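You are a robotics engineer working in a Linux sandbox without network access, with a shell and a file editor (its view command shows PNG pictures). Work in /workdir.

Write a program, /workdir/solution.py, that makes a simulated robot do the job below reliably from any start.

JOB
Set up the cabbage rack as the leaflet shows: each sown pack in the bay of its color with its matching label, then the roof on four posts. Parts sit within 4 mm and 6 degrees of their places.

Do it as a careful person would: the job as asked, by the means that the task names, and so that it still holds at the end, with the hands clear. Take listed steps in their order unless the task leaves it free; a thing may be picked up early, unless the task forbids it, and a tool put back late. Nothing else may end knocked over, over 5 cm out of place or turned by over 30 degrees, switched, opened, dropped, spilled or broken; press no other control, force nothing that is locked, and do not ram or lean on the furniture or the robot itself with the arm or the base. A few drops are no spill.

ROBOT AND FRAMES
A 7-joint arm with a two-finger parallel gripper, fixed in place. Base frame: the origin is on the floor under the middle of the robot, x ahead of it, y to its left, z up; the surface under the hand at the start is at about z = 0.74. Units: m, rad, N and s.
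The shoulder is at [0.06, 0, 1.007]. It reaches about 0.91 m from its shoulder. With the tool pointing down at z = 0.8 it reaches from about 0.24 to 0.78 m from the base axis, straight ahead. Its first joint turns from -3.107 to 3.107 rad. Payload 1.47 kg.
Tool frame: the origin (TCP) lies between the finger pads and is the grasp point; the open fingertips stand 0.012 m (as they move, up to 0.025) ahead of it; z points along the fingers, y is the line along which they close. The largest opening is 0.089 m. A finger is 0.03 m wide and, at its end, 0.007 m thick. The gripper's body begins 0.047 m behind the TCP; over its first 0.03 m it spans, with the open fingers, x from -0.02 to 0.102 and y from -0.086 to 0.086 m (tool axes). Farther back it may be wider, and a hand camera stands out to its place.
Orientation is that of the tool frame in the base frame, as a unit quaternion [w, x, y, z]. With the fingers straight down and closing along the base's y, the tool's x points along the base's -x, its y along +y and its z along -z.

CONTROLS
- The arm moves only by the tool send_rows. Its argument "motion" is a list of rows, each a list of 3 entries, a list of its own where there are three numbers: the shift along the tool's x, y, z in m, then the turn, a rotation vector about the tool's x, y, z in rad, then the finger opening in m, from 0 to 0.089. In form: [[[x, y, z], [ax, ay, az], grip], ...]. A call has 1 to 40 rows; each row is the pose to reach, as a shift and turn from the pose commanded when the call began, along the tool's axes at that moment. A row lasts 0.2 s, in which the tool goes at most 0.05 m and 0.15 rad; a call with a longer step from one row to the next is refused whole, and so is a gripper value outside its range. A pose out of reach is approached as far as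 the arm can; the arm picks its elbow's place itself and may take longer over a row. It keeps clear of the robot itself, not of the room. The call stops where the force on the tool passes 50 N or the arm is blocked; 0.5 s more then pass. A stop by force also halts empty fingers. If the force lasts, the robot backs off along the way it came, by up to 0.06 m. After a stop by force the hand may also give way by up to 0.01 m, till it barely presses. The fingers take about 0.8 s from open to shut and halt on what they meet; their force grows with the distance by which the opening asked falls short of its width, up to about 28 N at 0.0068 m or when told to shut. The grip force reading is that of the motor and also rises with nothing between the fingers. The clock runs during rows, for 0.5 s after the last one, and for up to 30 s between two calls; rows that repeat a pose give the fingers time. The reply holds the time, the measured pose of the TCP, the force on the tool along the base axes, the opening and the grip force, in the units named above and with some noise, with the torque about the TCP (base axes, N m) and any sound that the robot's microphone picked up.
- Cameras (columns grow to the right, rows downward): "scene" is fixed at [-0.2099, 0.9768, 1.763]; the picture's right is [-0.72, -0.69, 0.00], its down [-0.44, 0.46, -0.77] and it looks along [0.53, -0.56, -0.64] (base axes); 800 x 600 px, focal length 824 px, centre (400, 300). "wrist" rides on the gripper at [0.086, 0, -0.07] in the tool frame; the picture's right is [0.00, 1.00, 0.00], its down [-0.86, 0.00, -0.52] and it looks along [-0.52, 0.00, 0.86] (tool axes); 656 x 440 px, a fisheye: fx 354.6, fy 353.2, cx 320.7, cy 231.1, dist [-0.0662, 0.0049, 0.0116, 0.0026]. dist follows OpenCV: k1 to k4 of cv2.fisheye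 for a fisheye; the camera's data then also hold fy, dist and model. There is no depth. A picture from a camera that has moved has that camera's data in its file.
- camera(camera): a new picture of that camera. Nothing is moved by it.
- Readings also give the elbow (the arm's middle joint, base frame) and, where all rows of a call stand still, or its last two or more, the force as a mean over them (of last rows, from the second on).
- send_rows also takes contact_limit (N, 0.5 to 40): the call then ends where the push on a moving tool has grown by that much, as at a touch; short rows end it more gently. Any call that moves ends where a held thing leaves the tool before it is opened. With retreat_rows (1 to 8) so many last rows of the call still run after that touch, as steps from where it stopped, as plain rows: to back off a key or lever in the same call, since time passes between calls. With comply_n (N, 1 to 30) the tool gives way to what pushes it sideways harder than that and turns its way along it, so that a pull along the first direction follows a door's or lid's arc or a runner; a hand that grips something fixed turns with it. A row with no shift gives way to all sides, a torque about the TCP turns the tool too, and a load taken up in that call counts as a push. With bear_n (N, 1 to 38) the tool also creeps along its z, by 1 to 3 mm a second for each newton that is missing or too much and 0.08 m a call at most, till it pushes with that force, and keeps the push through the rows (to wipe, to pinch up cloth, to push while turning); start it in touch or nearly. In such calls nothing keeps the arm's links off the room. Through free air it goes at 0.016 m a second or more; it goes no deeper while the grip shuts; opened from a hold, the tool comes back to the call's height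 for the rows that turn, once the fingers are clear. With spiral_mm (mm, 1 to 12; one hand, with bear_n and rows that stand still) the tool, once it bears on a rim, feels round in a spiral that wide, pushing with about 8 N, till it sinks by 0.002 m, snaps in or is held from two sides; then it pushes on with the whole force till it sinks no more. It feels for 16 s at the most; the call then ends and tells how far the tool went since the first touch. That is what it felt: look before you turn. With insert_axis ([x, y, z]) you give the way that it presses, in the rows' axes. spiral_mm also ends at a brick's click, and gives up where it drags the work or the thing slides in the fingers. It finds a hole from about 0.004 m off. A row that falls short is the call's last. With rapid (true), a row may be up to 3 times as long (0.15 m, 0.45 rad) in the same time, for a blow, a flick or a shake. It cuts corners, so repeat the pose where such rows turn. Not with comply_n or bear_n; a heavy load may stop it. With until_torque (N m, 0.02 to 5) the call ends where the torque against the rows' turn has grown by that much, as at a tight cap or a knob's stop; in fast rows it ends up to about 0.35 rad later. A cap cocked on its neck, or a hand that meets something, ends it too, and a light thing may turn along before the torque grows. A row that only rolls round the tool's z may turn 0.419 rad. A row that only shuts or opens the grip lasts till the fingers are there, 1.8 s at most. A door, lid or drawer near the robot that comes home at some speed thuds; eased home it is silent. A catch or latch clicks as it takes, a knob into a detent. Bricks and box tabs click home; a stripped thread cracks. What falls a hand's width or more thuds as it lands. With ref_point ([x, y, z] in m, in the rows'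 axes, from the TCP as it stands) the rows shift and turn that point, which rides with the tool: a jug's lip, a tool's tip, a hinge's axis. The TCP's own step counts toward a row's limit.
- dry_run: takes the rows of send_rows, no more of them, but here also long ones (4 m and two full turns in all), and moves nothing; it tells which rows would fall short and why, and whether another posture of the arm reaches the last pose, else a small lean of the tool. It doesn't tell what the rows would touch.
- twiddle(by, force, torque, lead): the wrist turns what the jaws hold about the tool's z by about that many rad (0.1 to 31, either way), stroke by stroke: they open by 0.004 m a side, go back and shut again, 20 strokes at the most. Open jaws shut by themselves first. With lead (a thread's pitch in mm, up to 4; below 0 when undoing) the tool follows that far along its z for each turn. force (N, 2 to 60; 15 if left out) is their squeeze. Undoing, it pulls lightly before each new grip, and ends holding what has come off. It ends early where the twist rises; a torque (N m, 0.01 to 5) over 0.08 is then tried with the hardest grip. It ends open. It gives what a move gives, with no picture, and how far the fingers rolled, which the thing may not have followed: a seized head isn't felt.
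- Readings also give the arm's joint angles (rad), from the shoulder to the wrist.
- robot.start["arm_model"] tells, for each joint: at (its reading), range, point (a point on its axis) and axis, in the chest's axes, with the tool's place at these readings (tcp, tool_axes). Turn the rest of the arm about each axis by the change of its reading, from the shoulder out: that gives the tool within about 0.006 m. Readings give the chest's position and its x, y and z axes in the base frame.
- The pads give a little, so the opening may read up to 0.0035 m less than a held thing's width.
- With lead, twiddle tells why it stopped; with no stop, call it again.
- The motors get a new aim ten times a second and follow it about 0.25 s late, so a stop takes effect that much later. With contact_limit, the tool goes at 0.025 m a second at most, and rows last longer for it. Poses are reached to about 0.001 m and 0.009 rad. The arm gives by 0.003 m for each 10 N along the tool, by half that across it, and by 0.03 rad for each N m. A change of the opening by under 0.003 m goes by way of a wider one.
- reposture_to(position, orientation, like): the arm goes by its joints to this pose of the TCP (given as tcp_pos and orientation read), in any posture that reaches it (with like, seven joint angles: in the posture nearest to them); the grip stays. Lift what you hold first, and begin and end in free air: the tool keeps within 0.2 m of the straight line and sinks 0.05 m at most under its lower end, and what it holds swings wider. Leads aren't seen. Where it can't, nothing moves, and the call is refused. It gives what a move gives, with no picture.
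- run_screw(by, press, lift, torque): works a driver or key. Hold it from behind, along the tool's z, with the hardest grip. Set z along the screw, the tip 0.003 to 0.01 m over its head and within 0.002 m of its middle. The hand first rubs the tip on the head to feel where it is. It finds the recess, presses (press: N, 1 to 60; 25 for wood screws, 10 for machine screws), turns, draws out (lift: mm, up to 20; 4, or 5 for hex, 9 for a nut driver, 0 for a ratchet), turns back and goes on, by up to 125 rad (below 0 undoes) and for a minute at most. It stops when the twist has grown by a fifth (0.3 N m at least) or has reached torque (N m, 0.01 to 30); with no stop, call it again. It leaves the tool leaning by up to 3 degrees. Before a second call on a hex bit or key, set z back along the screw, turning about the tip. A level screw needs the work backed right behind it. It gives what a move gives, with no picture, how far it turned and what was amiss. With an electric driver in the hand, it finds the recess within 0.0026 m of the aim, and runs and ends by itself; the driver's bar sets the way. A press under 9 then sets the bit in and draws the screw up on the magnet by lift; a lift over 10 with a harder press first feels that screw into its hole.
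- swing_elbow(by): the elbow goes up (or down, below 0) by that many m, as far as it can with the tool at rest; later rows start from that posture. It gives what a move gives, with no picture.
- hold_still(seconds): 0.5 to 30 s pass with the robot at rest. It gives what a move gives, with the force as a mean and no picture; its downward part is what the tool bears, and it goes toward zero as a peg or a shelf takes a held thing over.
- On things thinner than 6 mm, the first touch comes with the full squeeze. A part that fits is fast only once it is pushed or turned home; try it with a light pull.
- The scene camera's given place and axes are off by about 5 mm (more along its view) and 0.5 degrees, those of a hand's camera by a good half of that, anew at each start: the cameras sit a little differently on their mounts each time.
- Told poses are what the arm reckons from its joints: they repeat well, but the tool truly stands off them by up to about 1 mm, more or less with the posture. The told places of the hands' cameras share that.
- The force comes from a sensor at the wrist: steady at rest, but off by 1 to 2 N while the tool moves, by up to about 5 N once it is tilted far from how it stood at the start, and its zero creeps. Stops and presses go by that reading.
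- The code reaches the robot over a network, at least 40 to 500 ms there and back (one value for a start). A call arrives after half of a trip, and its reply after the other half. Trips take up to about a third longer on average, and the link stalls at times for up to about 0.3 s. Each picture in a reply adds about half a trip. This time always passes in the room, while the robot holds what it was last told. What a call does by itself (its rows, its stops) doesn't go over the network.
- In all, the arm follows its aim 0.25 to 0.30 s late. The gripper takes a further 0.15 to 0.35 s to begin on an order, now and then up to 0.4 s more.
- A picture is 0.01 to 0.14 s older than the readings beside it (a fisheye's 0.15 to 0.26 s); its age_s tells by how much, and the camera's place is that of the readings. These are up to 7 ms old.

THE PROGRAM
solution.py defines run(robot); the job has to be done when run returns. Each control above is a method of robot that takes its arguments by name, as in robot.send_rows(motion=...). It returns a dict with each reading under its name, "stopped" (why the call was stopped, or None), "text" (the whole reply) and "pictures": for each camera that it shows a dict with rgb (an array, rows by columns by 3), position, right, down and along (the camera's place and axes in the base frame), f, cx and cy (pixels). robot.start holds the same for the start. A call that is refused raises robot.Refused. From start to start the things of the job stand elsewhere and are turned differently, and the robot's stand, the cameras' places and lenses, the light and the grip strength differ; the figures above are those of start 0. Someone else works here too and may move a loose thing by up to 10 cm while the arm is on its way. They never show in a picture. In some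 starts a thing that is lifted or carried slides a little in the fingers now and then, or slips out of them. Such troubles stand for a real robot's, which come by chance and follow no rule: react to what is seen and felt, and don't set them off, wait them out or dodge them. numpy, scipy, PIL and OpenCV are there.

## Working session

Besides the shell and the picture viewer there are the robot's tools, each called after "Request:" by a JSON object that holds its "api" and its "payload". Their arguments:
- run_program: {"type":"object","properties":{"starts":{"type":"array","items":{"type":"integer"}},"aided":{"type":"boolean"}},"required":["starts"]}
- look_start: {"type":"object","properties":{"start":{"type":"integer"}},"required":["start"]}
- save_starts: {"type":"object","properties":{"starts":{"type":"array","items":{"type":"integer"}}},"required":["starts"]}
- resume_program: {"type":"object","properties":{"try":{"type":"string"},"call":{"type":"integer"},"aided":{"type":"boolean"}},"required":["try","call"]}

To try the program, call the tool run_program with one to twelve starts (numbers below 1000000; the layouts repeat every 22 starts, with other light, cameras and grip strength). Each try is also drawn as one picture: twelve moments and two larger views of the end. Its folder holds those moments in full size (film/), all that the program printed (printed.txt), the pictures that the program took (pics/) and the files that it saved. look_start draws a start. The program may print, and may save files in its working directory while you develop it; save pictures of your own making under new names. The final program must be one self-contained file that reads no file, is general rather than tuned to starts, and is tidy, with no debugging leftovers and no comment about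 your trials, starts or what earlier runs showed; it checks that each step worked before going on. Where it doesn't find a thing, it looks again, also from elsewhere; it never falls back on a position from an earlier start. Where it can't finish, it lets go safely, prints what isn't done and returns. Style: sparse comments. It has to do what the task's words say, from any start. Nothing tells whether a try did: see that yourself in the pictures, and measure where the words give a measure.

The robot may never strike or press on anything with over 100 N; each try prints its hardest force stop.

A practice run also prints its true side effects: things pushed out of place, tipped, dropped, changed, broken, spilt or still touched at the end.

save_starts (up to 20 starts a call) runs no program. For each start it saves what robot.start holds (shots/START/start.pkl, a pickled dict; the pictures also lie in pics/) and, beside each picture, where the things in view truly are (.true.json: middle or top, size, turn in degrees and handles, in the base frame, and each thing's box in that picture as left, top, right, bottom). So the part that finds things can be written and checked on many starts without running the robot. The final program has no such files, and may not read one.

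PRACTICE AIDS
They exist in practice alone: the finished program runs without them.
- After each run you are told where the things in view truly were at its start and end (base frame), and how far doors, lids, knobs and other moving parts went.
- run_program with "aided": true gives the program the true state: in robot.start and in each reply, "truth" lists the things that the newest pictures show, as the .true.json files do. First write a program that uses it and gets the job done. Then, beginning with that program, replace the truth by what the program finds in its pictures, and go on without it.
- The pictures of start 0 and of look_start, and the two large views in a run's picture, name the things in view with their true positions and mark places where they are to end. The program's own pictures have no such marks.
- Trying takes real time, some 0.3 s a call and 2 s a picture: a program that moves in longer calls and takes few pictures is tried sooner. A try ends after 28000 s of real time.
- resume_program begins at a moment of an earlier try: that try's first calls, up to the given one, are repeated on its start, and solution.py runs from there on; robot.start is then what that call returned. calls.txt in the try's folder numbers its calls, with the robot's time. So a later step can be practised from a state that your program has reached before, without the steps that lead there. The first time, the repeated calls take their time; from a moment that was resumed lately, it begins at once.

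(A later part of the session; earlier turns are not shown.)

```bash
cd /workdir && cat src/p0_parts.py src/p2_arm.py
```

```text
"""Sets up the cabbage rack: packs into their bays, labels into the packs, four posts, then the roof."""
import collections
import contextlib
import functools
import itertools
import time

import cv2
import numpy as np
from scipy.spatial import cKDTree
from scipy.spatial.transform import Rotation

# ---------------------------------------------------------------- geometry

TABLE = 0.74
X, Y, UP = np.eye(3)
DEG = np.pi / 180
COLOURS = ('green', 'red', 'yellow', 'blue', 'purple')
PACKS, LABELS = [colour + ' pack' for colour in COLOURS], [colour + ' label' for colour in COLOURS]
POSTS = ['first post', 'second post', 'third post', 'fourth post']
PARTS = PACKS + LABELS + POSTS + ['roof']
STANDING = ['rack', 'roof', 'post block', 'label block'] + PACKS

# Every part has its origin in the middle of its foot; the rack's +y is its back, a pack's +y its slot end.
RACK_SIZE, BAY_PITCH, RACK_FLOOR, BLOCK_FLOOR = (0.35, 0.15, 0.04), 0.058, 0.01, 0.006
HOLES = [(-0.156, 0.052), (0.156, 0.052), (-0.156, -0.052), (0.156, -0.052)]
PACK_SIZE, CELL_PITCH, SLOT_Y, SLOT_FLOOR = (0.042, 0.124, 0.058), 0.041, 0.0432, 0.022
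PACK_TAPER = 0.007
LABEL_SIZE, LABEL_BLOCK_SIZE = (0.022, 0.002, 0.1), (0.172, 0.05, 0.036)
LABEL_SEATS = (-0.064, -0.032, 0.0, 0.032, 0.064)
POST_LENGTH, POST_SHAFT, POST_RADIUS, POST_BLOCK_SIZE = 0.206, 0.185, 0.008, (0.19, 0.07, 0.04)
POST_SIZE = (2 * POST_RADIUS, 2 * POST_RADIUS, POST_LENGTH)
POST_SEATS = (-0.072, -0.024, 0.024, 0.072)
ROOF_SIZE, BAR_SIZE = (0.35, 0.138, 0.012), (0.02, 0.138, 0.034)
LEAFLET_WIDTH, LEAFLET_SLOPE = 0.42, np.array([0.0, 0.148, 0.265])
SIZES = {'rack': RACK_SIZE, 'roof': ROOF_SIZE, 'post block': POST_BLOCK_SIZE, 'label block': LABEL_BLOCK_SIZE,
         'pack': PACK_SIZE, 'label': LABEL_SIZE, 'post': POST_SIZE}


def kind(name):
    return name if name in SIZES else name.split()[-1]


def colour_of(name):
    return name.split()[0]


def timely(items, seconds):
    """The items, for as long as so much thinking time lasts."""
    end = time.process_time() + seconds
    return itertools.takewhile(lambda _: time.process_time() < end, items)


def wrap(angle):
    return (angle + np.pi) % (2 * np.pi) - np.pi


def unit(v):
    return v / np.linalg.norm(v, axis=-1, keepdims=True)


def heading_vector(angle):
    return np.array([np.cos(angle), np.sin(angle), 0.0])


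def heading_of(v):
    return np.arctan2(v[1], v[0])


def turn(vector):
    return cv2.Rodrigues(np.array(vector, float))[0]


def turn_vector(R):
    return Rotation.from_matrix(R).as_rotvec()


def turn_between(a, b):
    axis = np.cross(a, b)
    sine = np.linalg.norm(axis)
    return turn(axis / sine * np.arctan2(sine, a @ b)) if sine > 1e-9 else np.eye(3) if a @ b > 0 else turn(np.pi * X)


class Pose:
    def __init__(self, p, R=np.eye(3)):
        self.p, self.R = np.array(p, float), R

    @staticmethod
    def standing(x, y, yaw, z=TABLE):
        return Pose([x, y, z], turn(yaw * UP))

    def __call__(self, points):
        return np.asarray(points) @ self.R.T + self.p

    def __matmul__(self, other):
        return Pose(self(other.p), self.R @ other.R)

    def local(self, points):
        return (np.asarray(points) - self.p) @ self.R

    def inverse(self):
        return Pose(-self.p @ self.R, self.R.T)

    def shifted(self, by):
        return Pose(self.p + by, self.R)

    def distance(self, other):
        return np.linalg.norm(self.p - other.p)

    def angle(self, other):
        return np.arccos(np.clip((np.trace(self.R.T @ other.R) - 1) / 2, -1, 1))

    @property
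    def yaw(self):
        return heading_of(self.R[:, 0])

    @property
    def tilt(self):
        return np.arccos(np.clip(self.R[2, 2], -1, 1))


def lattice(xs, ys, zs):
    return np.array(list(itertools.product(*map(np.atleast_1d, (xs, ys, zs)))), float)


def span(lo, hi, step):
    return np.linspace(lo, hi, max(2, int(np.ceil((hi - lo) / step)) + 1))


def outline(hx, hy, z, step):
    return np.vstack([lattice(span(-hx, hx, step), (-hy, hy), z), lattice((-hx, hx), span(-hy, hy, step), z)])


def corners_of(size):
    """The low and the high corner of a box that stands on its origin."""
    return np.array([(-size[0] / 2, -size[1] / 2, 0), (size[0] / 2, size[1] / 2, size[2])])


def box_points(size, step):
    """Points on the sides and the top of a box."""
    hx, hy, h = size[0] / 2, size[1] / 2, size[2]
    return np.vstack([outline(hx, hy, span(0, h, step), step), lattice(span(-hx, hx, step), span(-hy, hy, step), h)])


def circle(r, z, count):
    return np.array([r * heading_vector(a) + z * UP for a in np.arange(count) * 2 * np.pi / count])


def shape_of(what):
    """Points on the outside of a thing, to keep clear of."""
    if what == 'leaflet':
        return np.vstack([lattice(span(-0.215, 0.215, 0.01), *(k * LEAFLET_SLOPE[1:])) for k in span(0, 1, 0.03)])
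    if what == 'post':
        return np.vstack([circle(POST_RADIUS if z <= POST_SHAFT else 0.005, z, 8) for z in span(0, POST_LENGTH, 0.005)])
    size = SIZES[what]
    points = box_points(size, 0.005 if what in ('pack', 'label') else 0.008)
    if what == 'pack':
        points = np.vstack([points, points[points[:, 2] == size[2]] * (1, 1, 0)])
        points[:, :2] *= 1 - 2 * PACK_TAPER * (1 - points[:, 2:] / size[2]) / size[:2]
    return np.vstack([points, box_points(BAR_SIZE, 0.008)]) if what == 'roof' else points


SHAPES = {what: shape_of(what) for what in [*SIZES, 'leaflet']}

# The ways that a part can lie, as its upward direction; the later a group, the more regrasps it takes.
SLOPE = PACK_TAPER / PACK_SIZE[2] * UP
RESTS = {'pack': [[UP], [unit(Y + SLOPE), unit(SLOPE - Y)], [unit(X + SLOPE), unit(SLOPE - X), -UP]],
         'label': [[Y, -Y]], 'post': [list(circle(1, 0, 24))], 'roof': [[UP]]}
HIGHEST_REST = {'pack': 0.065, 'label': 0.002, 'post': 0.008, 'roof': 0.03}


def centre_of(name):
    return SIZES[kind(name)][2] / 2 * UP


def on_bench(name, pose):
    return pose.shifted((TABLE - pose(SHAPES[kind(name)])[:, 2].min()) * UP)


def laid(name, pose, up):
    """A pose turned the least way that brings the part's direction `up` upward."""
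    R = turn_between(pose.R @ up, UP) @ pose.R
    return Pose(pose(centre_of(name)) - R @ centre_of(name), R)


def fingertip(gap):
    return np.interp(gap, [0.03, 0.05, 0.07, 0.089], [0.025, 0.023, 0.019, 0.012])


@functools.lru_cache
def hand_boxes(gap):
    """The gripper as boxes (low and high corner) in the tool frame; the first eight are the fingers."""
    g, t = gap / 2, fingertip(gap)
    boxes = []
    for wide, inner, outer, back, front in ((0.016, g, g + 0.007, t - 0.017, t), (0.016, g, g + 0.0115, t - 0.037, t - 0.017),
                                            (0.018, g, g + 0.018, t - 0.052, t - 0.037),
                                            (0.018, g, min(0.086, g + 0.046), -0.055, t - 0.052)):
        boxes += [[(-wide, inner, back), (wide, outer, front)], [(-wide, -outer, back), (wide, -inner, front)]]
    boxes += [[(-0.021, -0.086, -0.08), (0.021, 0.086, -0.047)], [(0.065, -0.025, -0.11), (0.105, 0.025, -0.047)],
              [(0.0, -0.02, -0.16), (0.09, 0.02, -0.09)], [(-0.04, -0.06, -0.17), (0.04, 0.06, -0.08)],
              [(-0.05, -0.05, -0.3), (0.05, 0.05, -0.17)]]
    return np.array(boxes)


def box_corners(box):
    return lattice(*box.T)


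# ---------------------------------------------------------------- the arm

FLIP = np.diag([1.0, -1.0, -1.0])
SHOULDER = np.array([0.06, 0.0, 1.007])
UPPER_ARM, FOREARM, FOREARM_KINK, HAND_LENGTH, WRIST_OFFSET = 0.298, 0.351, 0.222, 0.247, 0.076
FOREARM_RADIUS = 0.06
CAMERA_AT = np.array([0.086, 0.0, -0.07])
OPEN = 0.089
SAG = collections.defaultdict(lambda: 0.012, post=0.05)


class Setback(Exception):
    """A step did not work out."""


def tool(heading, lean=0.0, roll=0.0):
    """Tool axes: fingers down and the camera's side toward `heading`, then the fingers leant that way."""
    return turn(heading * UP) @ turn([roll, -lean, 0]) @ FLIP


def tool_angles(R):
    heading = np.arctan2(R[1, 0] + R[0, 1], R[0, 0] - R[1, 1])
    roll, lean, _ = turn_vector(turn(-heading * UP) @ R @ FLIP)
    return np.array([heading, -lean, roll])


def azimuth(point):
    return heading_of(point - SHOULDER)


def radius(point):
    return np.hypot(*(point - SHOULDER)[:2])


def wrist_of(pose):
    return pose.p - HAND_LENGTH * pose.R[:, 2]


def spare_reach(pose):
    """By how much a pose lies within the arm's reach, toward its outer or its inner limit."""
    v = wrist_of(pose) - SHOULDER
    along = v @ pose.R[:, 2]
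    across = np.sqrt(max(v @ v - along ** 2, 0))
    return min(UPPER_ARM + FOREARM - np.hypot(across - WRIST_OFFSET, along), np.hypot(v[0], v[1]) - 0.2)


def forearm(pose):
    """About where the elbow is and the forearm ends, and how far the hand is bent in from its line."""
    z, outward = pose.R[:, 2], heading_vector(azimuth(wrist_of(pose)))
    end = wrist_of(pose) - WRIST_OFFSET * unit(outward - z * (outward @ z))
    far = np.linalg.norm(end - SHOULDER)
    slope = np.arcsin((end[2] - SHOULDER[2]) / far) - np.arccos(min(1, (far ** 2 + FOREARM ** 2 - UPPER_ARM ** 2) / (2 * far * FOREARM)))
    return end - FOREARM * (np.cos(slope) * outward + np.sin(slope) * UP), end, slope - FOREARM_KINK - np.arctan2(z[2], z @ outward)


def wrist_twist(pose):
    """About how far the last joint is from the middle of its range."""
    return wrap(tool_angles(pose.R)[0] - azimuth(wrist_of(pose)))


def comfortable(pose, twist=2.95):
    return spare_reach(pose) > 0.006 and abs(wrist_twist(pose)) < twist and forearm(pose)[2] > -1.0


def within_reach(pose, spare=0.01):
    for _ in range(40):
        if spare_reach(pose) >= spare:
            break
        outward = heading_vector(azimuth(wrist_of(pose)))
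        pose = pose.shifted((0.01 if radius(wrist_of(pose)) < 0.3 else -0.01) * outward)
    return pose


def box_distance(pose, boxes, points):
    """The least distance, up to 0.03 m and below 0 inside, of points from some boxes in a frame."""
    local = np.float32(pose.R.T) @ points.T - np.float32(pose.p @ pose.R)[:, None]
    low, high = np.float32(boxes).transpose(1, 0, 2)[..., None]
    local = local[:, ((local > low.min(axis=0) - 0.03) & (local < high.max(axis=0) + 0.03)).all(axis=0)].copy()
    beyond = np.maximum(low - local, local - high)
    return float((np.sqrt((np.maximum(beyond, 0) ** 2).sum(axis=1)) + np.minimum(beyond.max(axis=1), 0)).min(initial=0.03))


def line_distance(points, start, end):
    along = np.clip((points - start) @ (end - start) / np.sum((end - start) ** 2), 0, 1)
    return np.linalg.norm(points - start - np.outer(along, end - start), axis=1).min(initial=1.0)


def clearance(pose, gap, obstacles):
    """The least distance of the hand and the forearm from the bench and the obstacles, up to 0.03 m."""
    boxes = hand_boxes(gap)
    middle, half = boxes.mean(axis=1), (boxes[:, 1] - boxes[:, 0]) / 2
    elbow, end, _ = forearm(pose)
    least = min((pose(middle)[:, 2] - half @ np.abs(pose.R[2])).min() - TABLE, end[2] - FOREARM_RADIUS - TABLE)
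    high = obstacles[obstacles[:, 2] > min(end[2], elbow[2]) - FOREARM_RADIUS - 0.03]
    return min(least, box_distance(pose, boxes[:8], obstacles), box_distance(pose, boxes[8:], obstacles), line_distance(high, elbow, end) - FOREARM_RADIUS)


def load_clearance(name, pose, obstacles, sag=0.0):
    """The same for a carried part, with some room under it in case that it slides."""
    box = corners_of(SIZES[kind(name)]) - np.outer((sag * max(pose.R[2, 2], 0), 0), UP)
    return min(box_distance(pose, box[None], obstacles), pose(box_corners(box))[:, 2].min() - TABLE)


def hidden_by_arm(pose, point, eye):
    """How far the arm, with the hand at a pose, comes into the line of sight from an eye to a point."""
    sight = np.linspace(point, eye, 50)
    joints = [SHOULDER, *forearm(pose)[:2], wrist_of(pose), pose([0, 0, -0.1])]
    return max(width - line_distance(sight, a, b) for a, b, width in zip(joints, joints[1:], (0.16, 0.16, 0.09, 0.07)))


class Arm:
    def __init__(self, robot):
        self.robot, self.grip = robot, OPEN
        self.read(robot.start)

    def read(self, reply, aim=None):
        w, x, y, z = reply['orientation']
        self.pose = Pose(reply['tcp_pos'], Rotation.from_quat([x, y, z, w]).as_matrix())
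        self.gap, self.joints = reply['finger_gap'], np.array(reply['joint angles'])
        self.force = np.array(reply['ft_force'])
        # Rows count from the commanded pose, which is not told; it is followed here and drawn toward the readings.
        if aim is None or aim.distance(self.pose) > 0.003 or aim.angle(self.pose) > 0.025:
            self.aim = self.pose
        else:
            self.aim = Pose(aim.p + 0.3 * (self.pose.p - aim.p), aim.R @ turn(0.3 * turn_vector(aim.R.T @ self.pose.R)))

    def follow(self, poses, **options):
        """Runs through the poses, one a row; tells whether it got to the end without a stop."""
        for first in range(0, len(poses), 40):
            part = poses[first:first + 40]
            steps = [self.aim.inverse() @ pose for pose in part]
            rows = [[step.p.tolist(), turn_vector(step.R).tolist(), float(self.grip)] for step in steps]
            reply = self.robot.send_rows(motion=rows, **options)
            self.read(reply, None if reply['stopped'] else part[-1])
            if reply['stopped'] or self.pose.distance(part[-1]) > 0.006 or self.pose.angle(part[-1]) > 0.04:
                'contact_limit' in options and 'as much as was asked' in str(reply['stopped']) or note('   STOP', reply['stopped'], self.pose.p, part[-1].p, self.force, self.gap, self.joints)  # DEV
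                return False
        return True

    def route(self, goals, step=0.035, swing=0.12):
        """Rows through the goals, in arcs about the shoulder, with the hand turning the way that the last joint allows."""
        poses, here = [], self.aim
        twist = -self.joints[6] + wrap(wrist_twist(here) + self.joints[6])
        for goal in goals:
            before, after = (np.r_[radius(pose.p), pose.p[2], azimuth(pose.p), tool_angles(pose.R)] for pose in (here, goal))
            change = np.r_[after[:2] - before[:2], wrap(after[2:] - before[2:])]
            twist += change[3] - wrap(azimuth(wrist_of(goal)) - azimuth(wrist_of(here)))
            if abs(twist) > np.pi + 0.3 or (abs(twist) > np.pi and abs(change[3]) > 0.6):
                change[3] += wrap(twist) - twist
                twist = wrap(twist)
            length = np.linalg.norm([*change[:2], change[2] * max(before[0], after[0])])
            count = int(np.ceil(max(length / step, np.abs(change[3:]).sum() / swing, 1e-6)))
            for r, z, side, *angles in before + np.outer(np.arange(1, count + 1) / count, change):
                poses.append(Pose([*(SHOULDER + r * heading_vector(side))[:2], z], tool(*angles)))
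            here = goal
        return poses

    def move(self, *goals, step=0.035):
        poses = self.route(goals, step)
        if not self.follow(poses + 2 * poses[-1:]):
            raise Setback('the arm was stopped on its way')

    def shift(self, by, step=0.02):
        self.move(self.aim.shifted(by), step=step)

    def feel(self, by, limit, step=0.005):
        """Shifts slowly and stops at a touch; tells whether it touched."""
        return not self.follow(self.route([self.aim.shifted(by)], step), contact_limit=limit)

        if opening != self.grip:
            self.grip = opening
            self.follow(3 * [self.aim])

    def settle(self):
        self.read(self.robot.hold_still(seconds=0.5), self.aim)

    @property
    def wound_up(self):
        return abs(self.joints[2]) > 0.8 or abs(self.joints[4]) > 1.5 or self.joints[5] < -0.2

    def pose_at(self, joints):
        model = self.robot.start['arm_model']
        pose = Pose(model['tcp'], np.transpose(model['tool_axes']))
        for change, point, axis in list(zip(joints - model['at'], np.array(model['point']), np.array(model['axis'])))[::-1]:
            pose = Pose(point, turn(change * axis)) @ pose.shifted(-point)
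        return pose.shifted(SHOULDER[2] * UP)

    def unwind(self):
        """Brings the elbow up and the wrist straight, in hops if the wrist is bent over backward; for free air only."""
        easy = [azimuth(self.pose.p), 0.1, 0.0, 1.4, 0.0, 1.6, 0.0]
        for joints in np.linspace(self.joints, easy, 4 if self.joints[5] < 0 else 2)[1:]:
            pose = self.pose_at(joints)
            x, y, z, w = Rotation.from_matrix(pose.R).as_quat()
            self.read(self.robot.reposture_to(position=pose.p.tolist(), orientation=[w, x, y, z], like=joints.tolist()))
            note('   reposture', self.joints)  # DEV
```

```bash
cd /workdir && cat src/p3_job.py
```

```text
# ---------------------------------------------------------------- the bench

Hold = collections.namedtuple('Hold', 'name pose grip')
NOTHING = np.zeros((0, 3))


class Bench:
    """What is known of the things on the bench, and the looks and moves that keep clear of them."""

    def __init__(self, robot):
        self.robot, self.arm = robot, Arm(robot)
        self.grey, self.fix, self.ground = None, np.zeros(6), None
        self.at, self.bays, self.lost, self.fallen = {}, {}, {}, set()
        self.held, self.misses = None, 0
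        self.on = {name: (block, Pose([x, 0, BLOCK_FLOOR]))
                   for block, names, seats in (('post block', POSTS, POST_SEATS), ('label block', LABELS, LABEL_SEATS))
                   for name, x in zip(names, seats)}

    def riders(self, name):
        direct = [rider for rider, (carrier, _) in self.on.items() if carrier == name]
        return direct + [further for rider in direct for further in self.riders(rider)]

    def place(self, name, pose):
        """Notes a thing's pose, and with it that of all that it carries."""
        self.at[name] = pose
        if name in self.on:
            self.on[name] = self.on[name][0], self.at[self.on[name][0]].inverse() @ pose
        for rider, (carrier, where) in list(self.on.items()):
            if carrier == name:
                self.place(rider, pose @ where)

    def forget(self, name):
        self.on.pop(name, None)
        self.fallen.discard(name)
        return self.at.pop(name)

    def holes(self):
        """Which post stands in which hole of the rack."""
        return {post: np.hypot(*(HOLES - self.on[post][1].p[:2]).T).argmin() for post in self.riders('rack') if post in POSTS}

    def model(self, name):
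        riders = self.riders(name)
        if name == 'post block':
            return post_block_model([POSTS.index(post) for post in riders])
        if name == 'label block':
            return label_block_model()
        if name == 'rack':
            packs = [pack for pack in PACKS if pack in riders]
            model = rack_model([self.bays[pack] for pack in packs], self.holes().values())
            for pack in packs:
                model.include(pack_model(colour_of(pack)), self.on[pack][1], 0.25)
        elif name in PACKS + LABELS:
            model = (pack_model if name in PACKS else label_model)(colour_of(name))
        else:
            model = roof_model() if name == 'roof' else post_model()
        if name in ['rack'] + self.riders('rack') and name != 'roof':
            model.solids = [(self.at[name].inverse() @ self.at[rider], SIZES[kind(rider)]) for rider in self.riders('rack')]
        return model

    def obstacles(self, without=None):
        shapes = [pose(SHAPES[kind(name)]) for name, pose in self.at.items() if name != without]
        return np.asfortranarray(np.vstack([NOTHING] + shapes), np.float32)

    def room(self, pose, obstacles):
        least = clearance(pose, self.arm.gap, obstacles)
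        if self.held:
            least = min(least, load_clearance(self.held.name, pose @ self.held.pose, obstacles, SAG[kind(self.held.name)]))
        return least

    @property
    def load(self):
        return self.arm.pose @ self.held.pose

    def travel(self, goal):
        """Takes the hand and its load to a pose by the lowest way that is clear."""
        arm, obstacles = self.arm, self.obstacles()
        start = arm.aim
        ends = [self.room(pose, obstacles) for pose in (start, goal)]
        high, best = max(start.p[2], goal.p[2]), None
        for height, inward in [(None, 0)] + [(high + up, inward) for up in (0, 0.03, 0.06, 0.1, 0.15, 0.22) for inward in (0, 0.08)]:
            goals = [goal]
            if height is not None:
                over = [within_reach(pose.shifted((height - pose.p[2]) * UP), min(0.01, spare_reach(pose))) for pose in (start, goal)]
                drawn = [within_reach(pose.shifted(-inward * heading_vector(azimuth(pose.p)))) for pose in over]
                goals = [over[0], *(drawn if inward else []), over[1], goal]
            poses = arm.route(goals, 0.015, 0.12)
            merit = min(spare_reach(pose) for pose in poses) - min(0.004, spare_reach(start), spare_reach(goal)) + 1e-4
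            for pose in poses:
                if best is not None and merit < best[0]:
                    break
                wanted = min(0.012, *[end - 0.001 + 0.15 * np.hypot(*(pose.p - at.p)[:2]) for end, at in zip(ends, (start, goal))])
                merit = min(merit, self.room(pose, obstacles) - wanted)
            if best is None or merit > best[0]:
                best = merit, goals
            if merit >= 0:
                break
        if best[0] < 0: note('   tight way', best[0], ends, goal.p)  # DEV
        if best[0] < -0.008 or ends[1] < 0.001:
            raise Setback('no clear way')
        arm.move(*best[1])

    def go_up(self):
        """Takes the hand up into free air; there a wrist or an elbow that has wound up is set right."""
        arm, side = self.arm, azimuth(self.arm.aim.p)
        high = Pose(SHOULDER + 0.5 * heading_vector(side) + 0.13 * UP, tool(side))
        if arm.wound_up:
            with contextlib.suppress(Setback):
                self.travel(within_reach(Pose(high.p, arm.aim.R)))
            if arm.pose.p[2] > 1.0:
                return arm.unwind()
        self.travel(high)

    def limber_up(self):
        if self.arm.wound_up and (self.misses or not self.held):
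            self.go_up()

    def look(self):
        picture = self.robot.camera(camera='wrist')['pictures']['wrist']
        return View(picture, self.grey, self.fix, self.arm.pose, self.arm.gap)

    def without_load(self, view):
        if self.held:
            view.cover(self.load(SHAPES[kind(self.held.name)]))
        return view

    def look_at(self, point, height, back=0.0, heading=None):
        """A picture of a point from about `height` above it and `back` before it, or as near to that as can be."""
        heading = azimuth(point) if heading is None else heading
        self.limber_up()
        obstacles, options = self.obstacles(), []
        for further, higher, off in itertools.product(span(-0.24, 0.28, 0.04), (0, 0.04, 0.1, -0.04, 0.16), (0, -10, -20, 10)):
            eye = point + (height + higher) * UP - (back + further) * heading_vector(heading)
            R = tool(heading, np.arctan2(back + further, height + higher) + (24 + off) * DEG)
            options.append((abs(further) + max(higher, -2 * higher) + 0.002 * abs(off), Pose(eye - R @ CAMERA_AT, R)))
        for _, pose in sorted(options, key=lambda option: option[0]):
            if spare_reach(pose) > 0.015 and comfortable(pose) and forearm(pose)[2] > 0.25 and self.room(pose, obstacles) > 0.02:
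                self.travel(pose)
                return self.without_load(self.look())
        raise Setback('no place to look from')

    def taken(self, name):
        others = ['rack', 'roof'] + (['post block', 'label block'] if 'block' in name else [])
        return [(self.at[other], SIZES[other]) for other in others if other in self.at and other != name and other not in self.on]

    def spot(self, name, view, centre, within):
        """Searches a picture for a thing that stands on the bench; gives the best pose and a score, over 1 if sure."""
        model = self.model(name)
        pose, score = search(view, model, centre, within, taken=self.taken(name))
        pose, quality = fit([view], model, pose)
        sure = score > 0.5 and quality > 0.5 and agreement(view, model, pose) > 0.72
        return self.facing(name, pose), sure + 0.6 * score + 0.3 * quality

    def facing(self, name, pose):
        """Of the two ways that a two-sided thing can be read, the one known before, else that of the rack."""
        like = self.at.get(name, self.at.get('rack'))
        if name in PACKS or name == 'rack' or like is None or pose.R[:, 0] @ like.R[:, 0] >= 0:
            return pose
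        return pose @ Pose(np.zeros(3), turn(np.pi * UP))

    def measure(self, name, view):
        """Updates a thing's pose from a picture, also if it has been moved; tells whether it was seen."""
        model, known = self.model(name), self.at[name]
        near, _ = search(view, model, known.p, 0.03, known.yaw + np.arange(-12, 13, 3) * DEG)
        fits = [fit([view], model, start) for start in (known, near)]
        scores = [(quality, agreement(view, model, pose)) for pose, quality in fits]
        best = int(sum(scores[1]) > sum(scores[0]) + 0.03)
        pose, (quality, score) = fits[best][0], scores[best]
        note('   measure', name, best, quality, score, (pose.p - known.p) * 1000, wrap(pose.yaw - known.yaw) / DEG, off_truth(name, pose))  # DEV
        if quality < 0.52 or score < (0.72 if name in PACKS else 0.55) or pose.distance(known) > 0.006:
            pose, score = self.spot(name, view, known.p, 0.16)
            note('   searched', name, score, (pose.p - known.p) * 1000)  # DEV
            if score < 1:
                return False
        self.place(name, pose)
        return True

    def glance(self, view, but=None):
        """Measures anew all that stands loose and is well in sight."""
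        for name in STANDING:
            if name in self.at and name != but and name not in self.on and name not in self.fallen:
                top = self.at[name](outline(*np.array(SIZES[kind(name)][:2]) / 2, SIZES[kind(name)][2], 0.02))
                if view.sees(top).all() and np.linalg.norm(top - view.camera.p, axis=1).max() < 0.45:
                    self.measure(name, view)

    def sweeps(self):
        middle = azimuth(self.at['rack'].p if 'rack' in self.at else self.arm.pose.p)
        return [(middle + side * DEG, 0.42) for side in (0, 38, -34, 20, -20, 60, -55, 85, -80) if abs(middle + side * DEG) < 1.7]

    def look_out(self, heading, out):
        """A picture from high up, and the place on the bench that it is aimed at."""
        self.travel(Pose(SHOULDER + out * heading_vector(heading) + 0.1 * UP, tool(heading, 40 * DEG)))
        return self.without_load(self.look()), SHOULDER + (out + 0.13) * heading_vector(heading)

    def survey(self, names):
        """Sweeps the bench from above till the named things are found; gives the picture that shows each best."""
        found = {name: (0.0, None, None) for name in names}
        sweeps, followed = self.sweeps(), set()
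        for count in range(len(sweeps) + len(names)):
            doubtful = [name for name in names if found[name][0] < (1.65 if count < 5 else 1)]
            hints = [name for name in doubtful if name not in followed and count >= 3]
            if hints:
                followed.add(hints[0])
                heading, out = azimuth(found[hints[0]][1].p), np.clip(radius(found[hints[0]][1].p) - 0.15, 0.42, 0.66)
            elif doubtful and sweeps:
                heading, out = sweeps.pop(0)
            else:
                break
            view, centre = self.look_out(heading, out)
            for name in names:
                pose, score = self.spot(name, view, centre, 0.42)
                if score > found[name][0]:
                    found[name] = score, pose, view
                    if score > 1:
                        self.place(name, pose)
            note('survey', heading / DEG, out, *['%s %.2f' % (n[:3], f[0]) for n, f in found.items()])  # DEV
        missing = [name for name in names if found[name][0] < 1]
        if missing:
            raise Setback('not found: ' + ', '.join(missing))
        return {name: found[name][2] for name in names}

    def locate(self, name, height=0.26):
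        """Looks at a thing from close by; if it is not there, from higher up and then all over the bench."""
        for rise in (0, 0.14, None):
            if rise is None:
                self.survey([name])
            view = self.look_at(self.at[name].p + 0.04 * UP, height + (rise or 0))
            if self.measure(name, view):
                return view
        raise Setback(name + ' not found')

    def for_finding(self, name, view, decoys=()):
        """The view, told of all else that is known to be in it."""
        tags = self.at['rack'](lattice(span(-0.145, 0.145, 0.005), (-0.078, -0.07, -0.062), (0.028, 0.036, 0.044)))
        things = [(points, (0, 0)) for points in (tags, *decoys)]
        for other, pose in self.at.items():
            alike = np.array([colour_of(other) == colour_of(name) or {other, name} <= set(POSTS), kind(other) == kind(name)])
            if other != name:
                things.append((pose(SHAPES[kind(other)]), 0.5 * ~alike * (other != 'leaflet')))
        view.expect(things)
        return view

    def on_ground(self, points):
        """Whether points lie over the part of the bench that things stood on at first."""
        return all(cv2.pointPolygonTest(self.ground, tuple(map(float, point[:2])), False) >= 0 for point in points)

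    def tag(self, bay):
        return self.at['rack'](lattice((bay - 2) * BAY_PITCH + span(-0.018, 0.018, 0.006), -0.068, RACK_SIZE[2]))

    def hunt(self, name, guesses):
        """The pose of a part that has got away, and whether it has fallen; looks near where it was last, then all over."""
        hint, height = np.r_[self.lost[name](centre_of(name))[:2], TABLE], 0.36 if name in POSTS + ['roof'] else 0.27
        self.arm.set_grip(OPEN)
        decoys, seat = [], guesses[0]

        def find(views, centre, within):
            views, relief = [self.for_finding(name, view, decoys) for view in views], relief_of(self.obstacles(), self.ground)
            pose, likeness = find_anyhow(name, views, centre, within, relief, [self.lost[name], *guesses])
            note('   hunted' if len(views) > 1 else '   hunt', name, likeness, pose(centre_of(name)), pose.R[2], off_truth(name, pose))  # DEV
            return pose, likeness

        for sweep in [None] + self.sweeps()[:7]:
            view, centre = self.look_out(*sweep) if sweep else (self.look_at(hint, height + 0.08), hint)
            within = 0.36 if sweep else 0.25
            if name in STANDING:
                pose, score = self.spot(name, view, centre, within)
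                if score > 1:
                    return pose, False
            pose, likeness = find([view], centre, within)
            if likeness > 0.22:
                centre, guesses = np.r_[pose(centre_of(name))[:2], TABLE], [pose, *guesses]
                aside = 0.09 * heading_vector(azimuth(centre) + np.pi / 2)
                views = [self.look_at(centre + k * aside, height, back, azimuth(centre)) for k, back in ((-1, -0.03), (0, 0.11), (1, -0.03))]
                for view in views:
                    self.glance(view)
                pose, likeness = find(views, centre, 0.12)
                if likeness > (0.18 if pose.distance(seat) < 0.004 else 0.35):
                    return pose, True
                decoys.append(guesses.pop(0)(SHAPES[kind(name)]))
        raise Setback('the %s is not to be found' % name)

    def get_to_know(self):
        """Finds everything, and the hand camera's true place on its mount."""
        arm = self.arm
        self.grey = bench_grey(self.robot.start['pictures']['wrist']['rgb'])
        first = View(self.robot.start['pictures']['wrist'], self.grey, self.fix, arm.pose, arm.gap)
        pose, score = self.spot('rack', first, arm.pose.p, 0.5)
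        arm.move(within_reach(Pose([*arm.pose.p[:2], 1.1], arm.aim.R)))
        if score < 1:
            self.survey(['rack'])
        else:
            self.at['rack'] = pose
        views = self.survey(STANDING)
        rack = self.at['rack']
        view = self.look_at(rack([0, 0.04, 0.04]), 0.4)
        if not self.measure('rack', view):
            view = self.locate('rack', 0.4)
        self.at['leaflet'] = find_leaflet(view, self.at['rack'])
        self.calibrate(view)
        for name in STANDING[1:]:
            views[name].correct(self.fix)
            pose, score = self.spot(name, views[name], self.at[name].p, 0.04)
            if score > 1:
                self.place(name, pose)
        self.ground = cv2.convexHull(np.vstack([self.at[name](SHAPES[kind(name)])[:, :2] for name in STANDING]).astype(np.float32))

    def calibrate(self, overview):
        rack, model, views = self.at['rack'], self.model('rack'), [overview]
        back = rack.yaw + np.pi / 2
        for heading, lean, height in ((90, 0, 0.25), (0, 0, 0.17), (-90, 0, 0.25), (0, 30, 0.17)):
            self.travel(within_reach(Pose(rack([0, -0.03, height]), tool(back + heading * DEG, lean * DEG)), 0.03))
            views.append(self.look())
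        fix = self.fix.copy()
        pose, quality = fit(views, model, rack, reach=0.008, fix=fix)
        note('calibrated', fix * 1000, quality, off_truth('rack', pose))  # DEV
        if quality < 0.7:
            raise Setback('the pictures of the rack do not agree')
        self.fix, self.at['rack'] = fix, pose
        self.bays = match_colours([overview, views[-1]], [self.tag(bay) for bay in range(5)], PACKS)


def match_colours(views, places, names):
    """Which of the places, each a set of points, shows the colour of which part."""
    shares = np.nan_to_num([[[view.share(colour_of(name), points) for points in places] for name in names] for view in views]).max(axis=0)
    rows = range(len(names))
    order = max(itertools.permutations(rows), key=lambda order: shares[rows, order].sum())
    note('   colours', order, shares[rows, order])  # DEV
    if shares[rows, order].min() < 0.06:
        raise Setback('the colours could not be told')
    return dict(zip(names, order))
```

```bash
cd /workdir && cat src/p3z_plan.py
```

```text
# ---------------------------------------------------------------- grasps

# A grip: the lines along which the fingers may close, the width there, the opening asked for, and places for the pads.
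Grip = collections.namedtuple('Grip', 'axes width squeeze points')
GRIPS = {'pack': [Grip((X, -X), 0.042, 0.0, lattice(0, (0, -0.02, 0.02, -0.034, 0.034, -0.046, 0.046), 0.045)),
                  Grip((UP, -UP), 0.058, 0.0, lattice(0, (-0.0205, 0.0205, -0.046, 0.046), 0.029))],
         'label': [Grip((Y, -Y), 0.002, 0.0, lattice(0, 0, (0.062, 0.075, 0.088))),
                   Grip((X, -X), 0.022, 0.016, lattice(0, 0, (0.08, 0.088, 0.07, 0.055, 0.04)))],
         'post': [Grip(circle(1, 0, 24), 0.016, 0.0, lattice(0, 0, (0.152, 0.166, 0.135, 0.115, 0.09, 0.06)))],
         'roof': [Grip((X, -X), 0.02, 0.0, lattice(0, (0, -0.03, 0.03), 0.0265))]}

# A socket: how deep a part goes in, the turns that fit, where the part waits before it, and the touch that stops it.
Socket = collections.namedtuple('Socket', 'depth turns before touch')
SOCKETS = {'pack': Socket(0.03, (0,), 0.0, 5), 'label': Socket(0.036, (0, 180), 0.043, 3),
           'post': Socket(0.03, range(0, 360, 15), 0.022, 6), 'roof': Socket(0.021, (0, 180), 0.0, 6)}
Grasp = collections.namedtuple('Grasp', 'name hand grip width touch')
HOVER, LIFT, PAD, OVER_FLOOR = 0.026, 0.046, 0.012, 0.005


def backed(hand, by):
    return hand.shifted(-by * hand.R[:, 2])


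def lean_of(R):
    return np.arctan2(R[2, 0], -R[2, 2])


def held_blind(name, inhand):
    """Whether the hand's camera sees only a bare wall of a held pack, which tells nothing of its pose."""
    return name in PACKS and inhand.local(CAMERA_AT)[2] < PACK_SIZE[2] + 0.015


def grasps(name, pose, up, seating):
    """Grasps on a part, best first, that leave the hand above it when its direction `up` is turned upward."""
    what, options = kind(name), []
    surface, righting = pose(SHAPES[what]), turn_between(pose.R @ up, UP)
    liked = 16 * DEG if what == 'post' else 0
    for grip in GRIPS[what]:
        slants = range(-42, 43, 6) if what == 'pack' and not seating else (0,)
        places = [((y / 0.012) ** 2 or 1.5 * k, pose((x, y, z))) for k, (x, y, z) in enumerate(grip.points)]
        for y in (pose.R @ axis for axis in grip.axes if abs(axis @ up) < 0.6 and abs(pose.R[2] @ axis) < 0.75):
            down = unit(y * y[2] - UP)
            steepest = np.array([np.cross(y, down), y, down]).T
            for lean, slant in itertools.product(range(-68, 69, 4), slants):
                R = steepest @ turn(lean * DEG * Y) @ turn(slant * DEG * X)
                later = righting @ R
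                if max(R[2, 2], later[2, 2]) < -0.37:
                    twist = abs(wrap(heading_of(R[:, 0]) - azimuth(pose.p)))
                    cost = 0.15 * np.hypot(lean_of(R) - liked, lean_of(later) - liked) + 0.04 * twist + 0.3 * abs(y[2])
                    cost += 0.5 * max(0, -lean_of(later)) * (what == 'label' and pose.tilt > 1)
                    options += [(cost / DEG + abs(slant) + worse, R, grip, point, slant) for worse, point in places]
    for _, R, grip, point, slant in sorted(options, key=lambda option: option[0]):
        tip, width = fingertip(grip.width), grip.width
        hand = Pose(point - (tip - PAD) * R[:, 2], R)
        if spare_reach(hand) < -0.01:
            continue
        points = hand.local(surface)
        if slant:
            between = points[(abs(points[:, 0]) < 0.016) & (points[:, 2] < tip), 1]
            hand, width = hand.shifted((between.max() + between.min()) / 2 * R[:, 1]), np.ptp(between)
        floor = surface[np.hypot(*(surface - point)[:, :2].T) < 0.03, 2].min()
        if seating and what == 'pack' and pose.tilt < 20 * DEG:
            floor += SOCKETS[what].depth - 0.002
        floor += 0.0095 * (what == 'roof')
        rise = floor + OVER_FLOOR - hand(lattice((-0.016, 0.016), 0, tip))[:, 2].min()
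        if width < OPEN - 0.008:
            yield Grasp(name, hand.shifted(max(rise, 0) * UP), grip, width, rise > 0 and name in LABELS + POSTS)


def access(hand, width, obstacles, surface=NOTHING):
    """The room that there is to come to a grasp or to leave it, and the opening for that."""
    best = (-1.0, OPEN)
    for play in (0.024, 0.017, 0.011, 0.0055) if clearance(hand, width, obstacles) > 0.0015 else ():
        opening = min(OPEN, width + play)
        if play / 2 > best[0] and clearance(hand, opening, surface) > 0.001:
            rooms = [clearance(backed(hand, by), opening, obstacles) for by in (0, 0.02, 0.045, 0.075)]
            best = max(best, (min((opening - width) / 2, *rooms), opening))
    return best


def standoff(hand, surface):
    """How far back the hand is well clear of a part."""
    return next((by for by in np.arange(0.04, 0.11, 0.01) if clearance(backed(hand, by), 0.0, surface) > 0.018), 0.11)


def resting(name, inhand, up, point, heading):
    """The pose in which a held part rests on the bench at a point, with the hand turned to a heading."""
    R = turn_between(up, UP)
    R = turn((heading - tool_angles(R @ inhand.R.T)[0]) * UP) @ R
    return on_bench(name, Pose(point - R @ centre_of(name), R))


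def nearest_rests(ups, upward):
    return sorted((up for up in ups if up @ upward > -0.3), key=lambda up: -up @ upward)[:2]


class Planner(Bench):
    """Chooses how to take a part and where to bring it: stage 0 is its seat, the others are the groups of RESTS."""

    def __init__(self, robot):
        super().__init__(robot)
        self.failed = []

    def seat(self, name):
        """What carries a part in the end, and the part's pose there."""
        if name in LABELS:
            carrier, where = colour_of(name) + ' pack', [0, SLOT_Y, SLOT_FLOOR]
        elif name in PACKS:
            carrier, where = 'rack', [(self.bays[name] - 2) * BAY_PITCH, 0, RACK_FLOOR]
        elif name in POSTS:
            holes = self.holes()
            carrier, where = 'rack', [*HOLES[holes[name] if name in holes else min({0, 1, 2, 3} - set(holes.values()))], RACK_FLOOR]
        else:
            carrier, where = 'rack', [0, 0, RACK_FLOOR + POST_SHAFT]
        return carrier, self.at[carrier] @ Pose(where)

    def way_in(self, name, inhand, width, obstacles, like):
        """The seat, turned to suit a hand that now has the pose `like`, if the hand can bring the part there."""
        if held_blind(name, inhand):
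            return None
        socket, seat = SOCKETS[kind(name)], self.seat(name)[1]
        seats = [Pose(seat.p, seat.R @ turn(angle * DEG * UP)) for angle in socket.turns]
        options = [(wrist_twist(seat @ inhand.inverse()), seat) for seat in seats]
        now = wrist_twist(like)
        for _, seat in sorted(options, key=lambda option: abs(option[0]) + 0.5 * abs(option[0] - now))[:11]:
            hand = seat @ inhand.inverse()
            over = hand.shifted((socket.depth + HOVER) * UP)
            twist = np.pi if hand.R[:, 2] @ heading_vector(azimuth(hand.p)) > 0.55 else 2.3
            if (comfortable(hand, twist) and comfortable(over, twist) and clearance(over, width, obstacles) > 0.008
                    and access(hand, width, obstacles)[0] > 0):
                return seat

    def can_take(self, grasp, pose, obstacles, room):
        """The opening for a grasp, if the hand can get there and lift the part."""
        hand = grasp.hand
        if (comfortable(hand) and comfortable(hand.shifted(LIFT * UP)) and comfortable(backed(hand, 0.07))
                and not any(hand.distance(other) < 0.012 and hand.angle(other) < 10 * DEG for other in self.failed)):
            left, opening = access(hand, grasp.width, obstacles, pose(SHAPES[kind(grasp.name)]))
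            if left > room and clearance(hand.shifted(LIFT / 2 * UP), grasp.width, obstacles) > 0.001:
                return opening

    def plan(self, name, pose, stage, room, seconds=2.5):
        """The best grasp from which a part at that pose can be brought to a stage."""
        obstacles = self.obstacles(name)
        for up in nearest_rests(RESTS[kind(name)][stage - 1], pose.R[2]) if stage else [UP]:
            for grasp in timely(grasps(name, pose, up, stage == 0), seconds):
                inhand = grasp.hand.inverse() @ pose
                if not comfortable(grasp.hand) or clearance(grasp.hand, grasp.width, NOTHING) < room:
                    continue
                if stage:
                    hand = resting(name, inhand, up, SHOULDER + 0.55 * X, np.pi / 3) @ inhand.inverse()
                    if not comfortable(hand) or clearance(hand, grasp.width, NOTHING) < 0.004:
                        continue
                if self.can_take(grasp, pose, obstacles, room) and (stage or self.way_in(name, inhand, grasp.width, obstacles, grasp.hand)):
                    return grasp

    def choose(self, names):
        """The grasp on one of the parts that brings it farthest."""
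        for stage, room, name in itertools.product(range(4), (0.004, 0.002), names):
            grasp = stage <= len(RESTS[kind(name)]) and self.plan(name, self.at[name], stage, room)
            if grasp:
                note('   plan', name, stage, room, self.at[name].local(grasp.hand.p) * 1000, tool_angles(grasp.hand.R) / DEG, grasp.width, grasp.touch)  # DEV
                return grasp

    def free_place(self):
        """Where to set the held part down, in a way that lets the next grasp bring it farther if there is one."""
        name, inhand, _ = self.held
        obstacles, here, shape = self.obstacles(), self.load.p, SHAPES[kind(name)][::7]
        around = cKDTree(obstacles[:, :2])
        points = [SHOULDER + r * heading_vector(side * DEG) for r in (0.4, 0.46, 0.52, 0.58, 0.64) for side in range(-80, 81, 5)]
        options = [(point, twist) for point in points if self.on_ground([point]) and around.query(point[:2])[0] > 0.035
                   for twist in range(-165, 166, 15)]
        options.sort(key=lambda option: np.hypot(*(option[0] - here)[:2]) + 0.001 * abs(option[1]))
        for stage, ups in enumerate(RESTS[kind(name)] + [[self.load.R[2]]], 1):
            for up, (room, foresee) in itertools.product(nearest_rests(ups, -inhand.R[2])[:1], ((0.03, True), (0.012, True), (0.012, False))):
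                misses = collections.Counter()
                for point, twist in timely(options, 12):
                    if misses[twist] > 1:
                        continue
                    place = resting(name, inhand, up, point, azimuth(point) + twist * DEG)
                    hand = (place @ inhand.inverse()).shifted(0.004 * UP)
                    if clearance(hand, self.arm.gap, NOTHING) < 0.002:
                        break
                    if (comfortable(hand) and comfortable(hand.shifted(HOVER * UP)) and around.query(place(shape)[:, :2])[0].min() > room
                            and self.on_ground(place(shape[::5])) and access(hand, self.arm.gap, obstacles)[0] > 0.002):
                        if not foresee or any(self.plan(name, place, earlier, 0.004, 0.6) for earlier in range(min(stage, len(RESTS[kind(name)])))):
                            note('   free place', stage, room, foresee, twist, place.p)  # DEV
                            return place
                        misses[twist] += 1
        raise Setback('no free place for the ' + name)

    def ways_out(self, name):
        """Shifts that would bring a part into the open, best first, each with how far under its top to push it."""
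        pose, obstacles = self.at[name], self.obstacles(name)
        surface = pose(SHAPES[kind(name)])
        walls = cKDTree(obstacles[obstacles[:, 2] > surface[:, 2].min() + 0.005, :2])

        def freedom(by):
            return np.minimum(walls.query((surface[::5] + by)[:, :2])[0], 0.04).mean()

        def merit(by):
            hemmed = min(0, *(freedom(share * by) - min(freedom(0), 0.03) for share in (0.25, 0.5, 0.75)))
            remote = max(0, abs(radius(pose(centre_of(name)) + by) - 0.52) - 0.12)
            return freedom(by) + 5 * hemmed - 0.3 * remote - 0.08 * np.linalg.norm(by)

        shifts = sorted([*circle(0.045, 0, 12), *circle(0.11, 0, 12)], key=lambda by: -merit(by))[:4]
        ways = list(itertools.product(shifts, (0.03, 0.011, 0)))
        if name in PACKS and 25 * DEG < pose.tilt < 70 * DEG and abs(pose.R[2, 0]) > abs(pose.R[2, 1]):
            # A pack that is wedged in a bay comes out over the wall that it leans on.
            ways.insert(0, (0.028 * unit(pose.R[:, 2] * (1, 1, 0)), 0))
        return ways

    def plan_nudge(self, name):
        """The hand's pose with shut fingers behind a part or else on top of it, whether it is on top, and the shift."""
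        pose, obstacles = self.at[name], self.obstacles(name)
        surface = pose(SHAPES[kind(name)])
        lengthwise = (surface - pose(centre_of(name))) @ pose.R[:, np.argmax(SIZES[kind(name)])]
        for (by, depth), along in itertools.product(self.ways_out(name), (0, 0.02, -0.02, 0.04, -0.04)):
            section = surface[abs(lengthwise - along) < 0.005]
            top = section[:, 2].max()
            point = np.r_[section[section[:, 2] > top - 0.004, :2].mean(axis=0), top - depth]
            if depth and point[2] < section[:, 2].min() + 0.004:
                continue
            for lean, roll, twist in itertools.product((0, 20, 40), (0, 15, -15), (0, 30, -30, 60, -60, 90, -90)):
                R = tool(azimuth(point) + twist * DEG, lean * DEG, roll * DEG)
                hands = (Pose(point - R @ (-0.014 * np.sign(lean), 0, fingertip(0)) - back * unit(by), R) for back in span(0, 0.1, 0.006))
                hand = next((hand for hand in hands if not depth or min(
                    clearance(hand.shifted(up * UP), 0.0, surface) for up in (0.001, 0.015)) > 0.004), None)
                if hand and not any(hand.distance(other) < 0.012 for other in self.failed):
                    way = (hand.shifted(shift + 0.006 * (not depth) * UP) for shift in (0 * by, by / 2, by, 0.04 * UP))
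                    if all(comfortable(at) and clearance(at, 0.0, obstacles) > 0.003 for at in way):
                        return hand, not depth, by
        raise Setback('the %s cannot be got at' % name)
```

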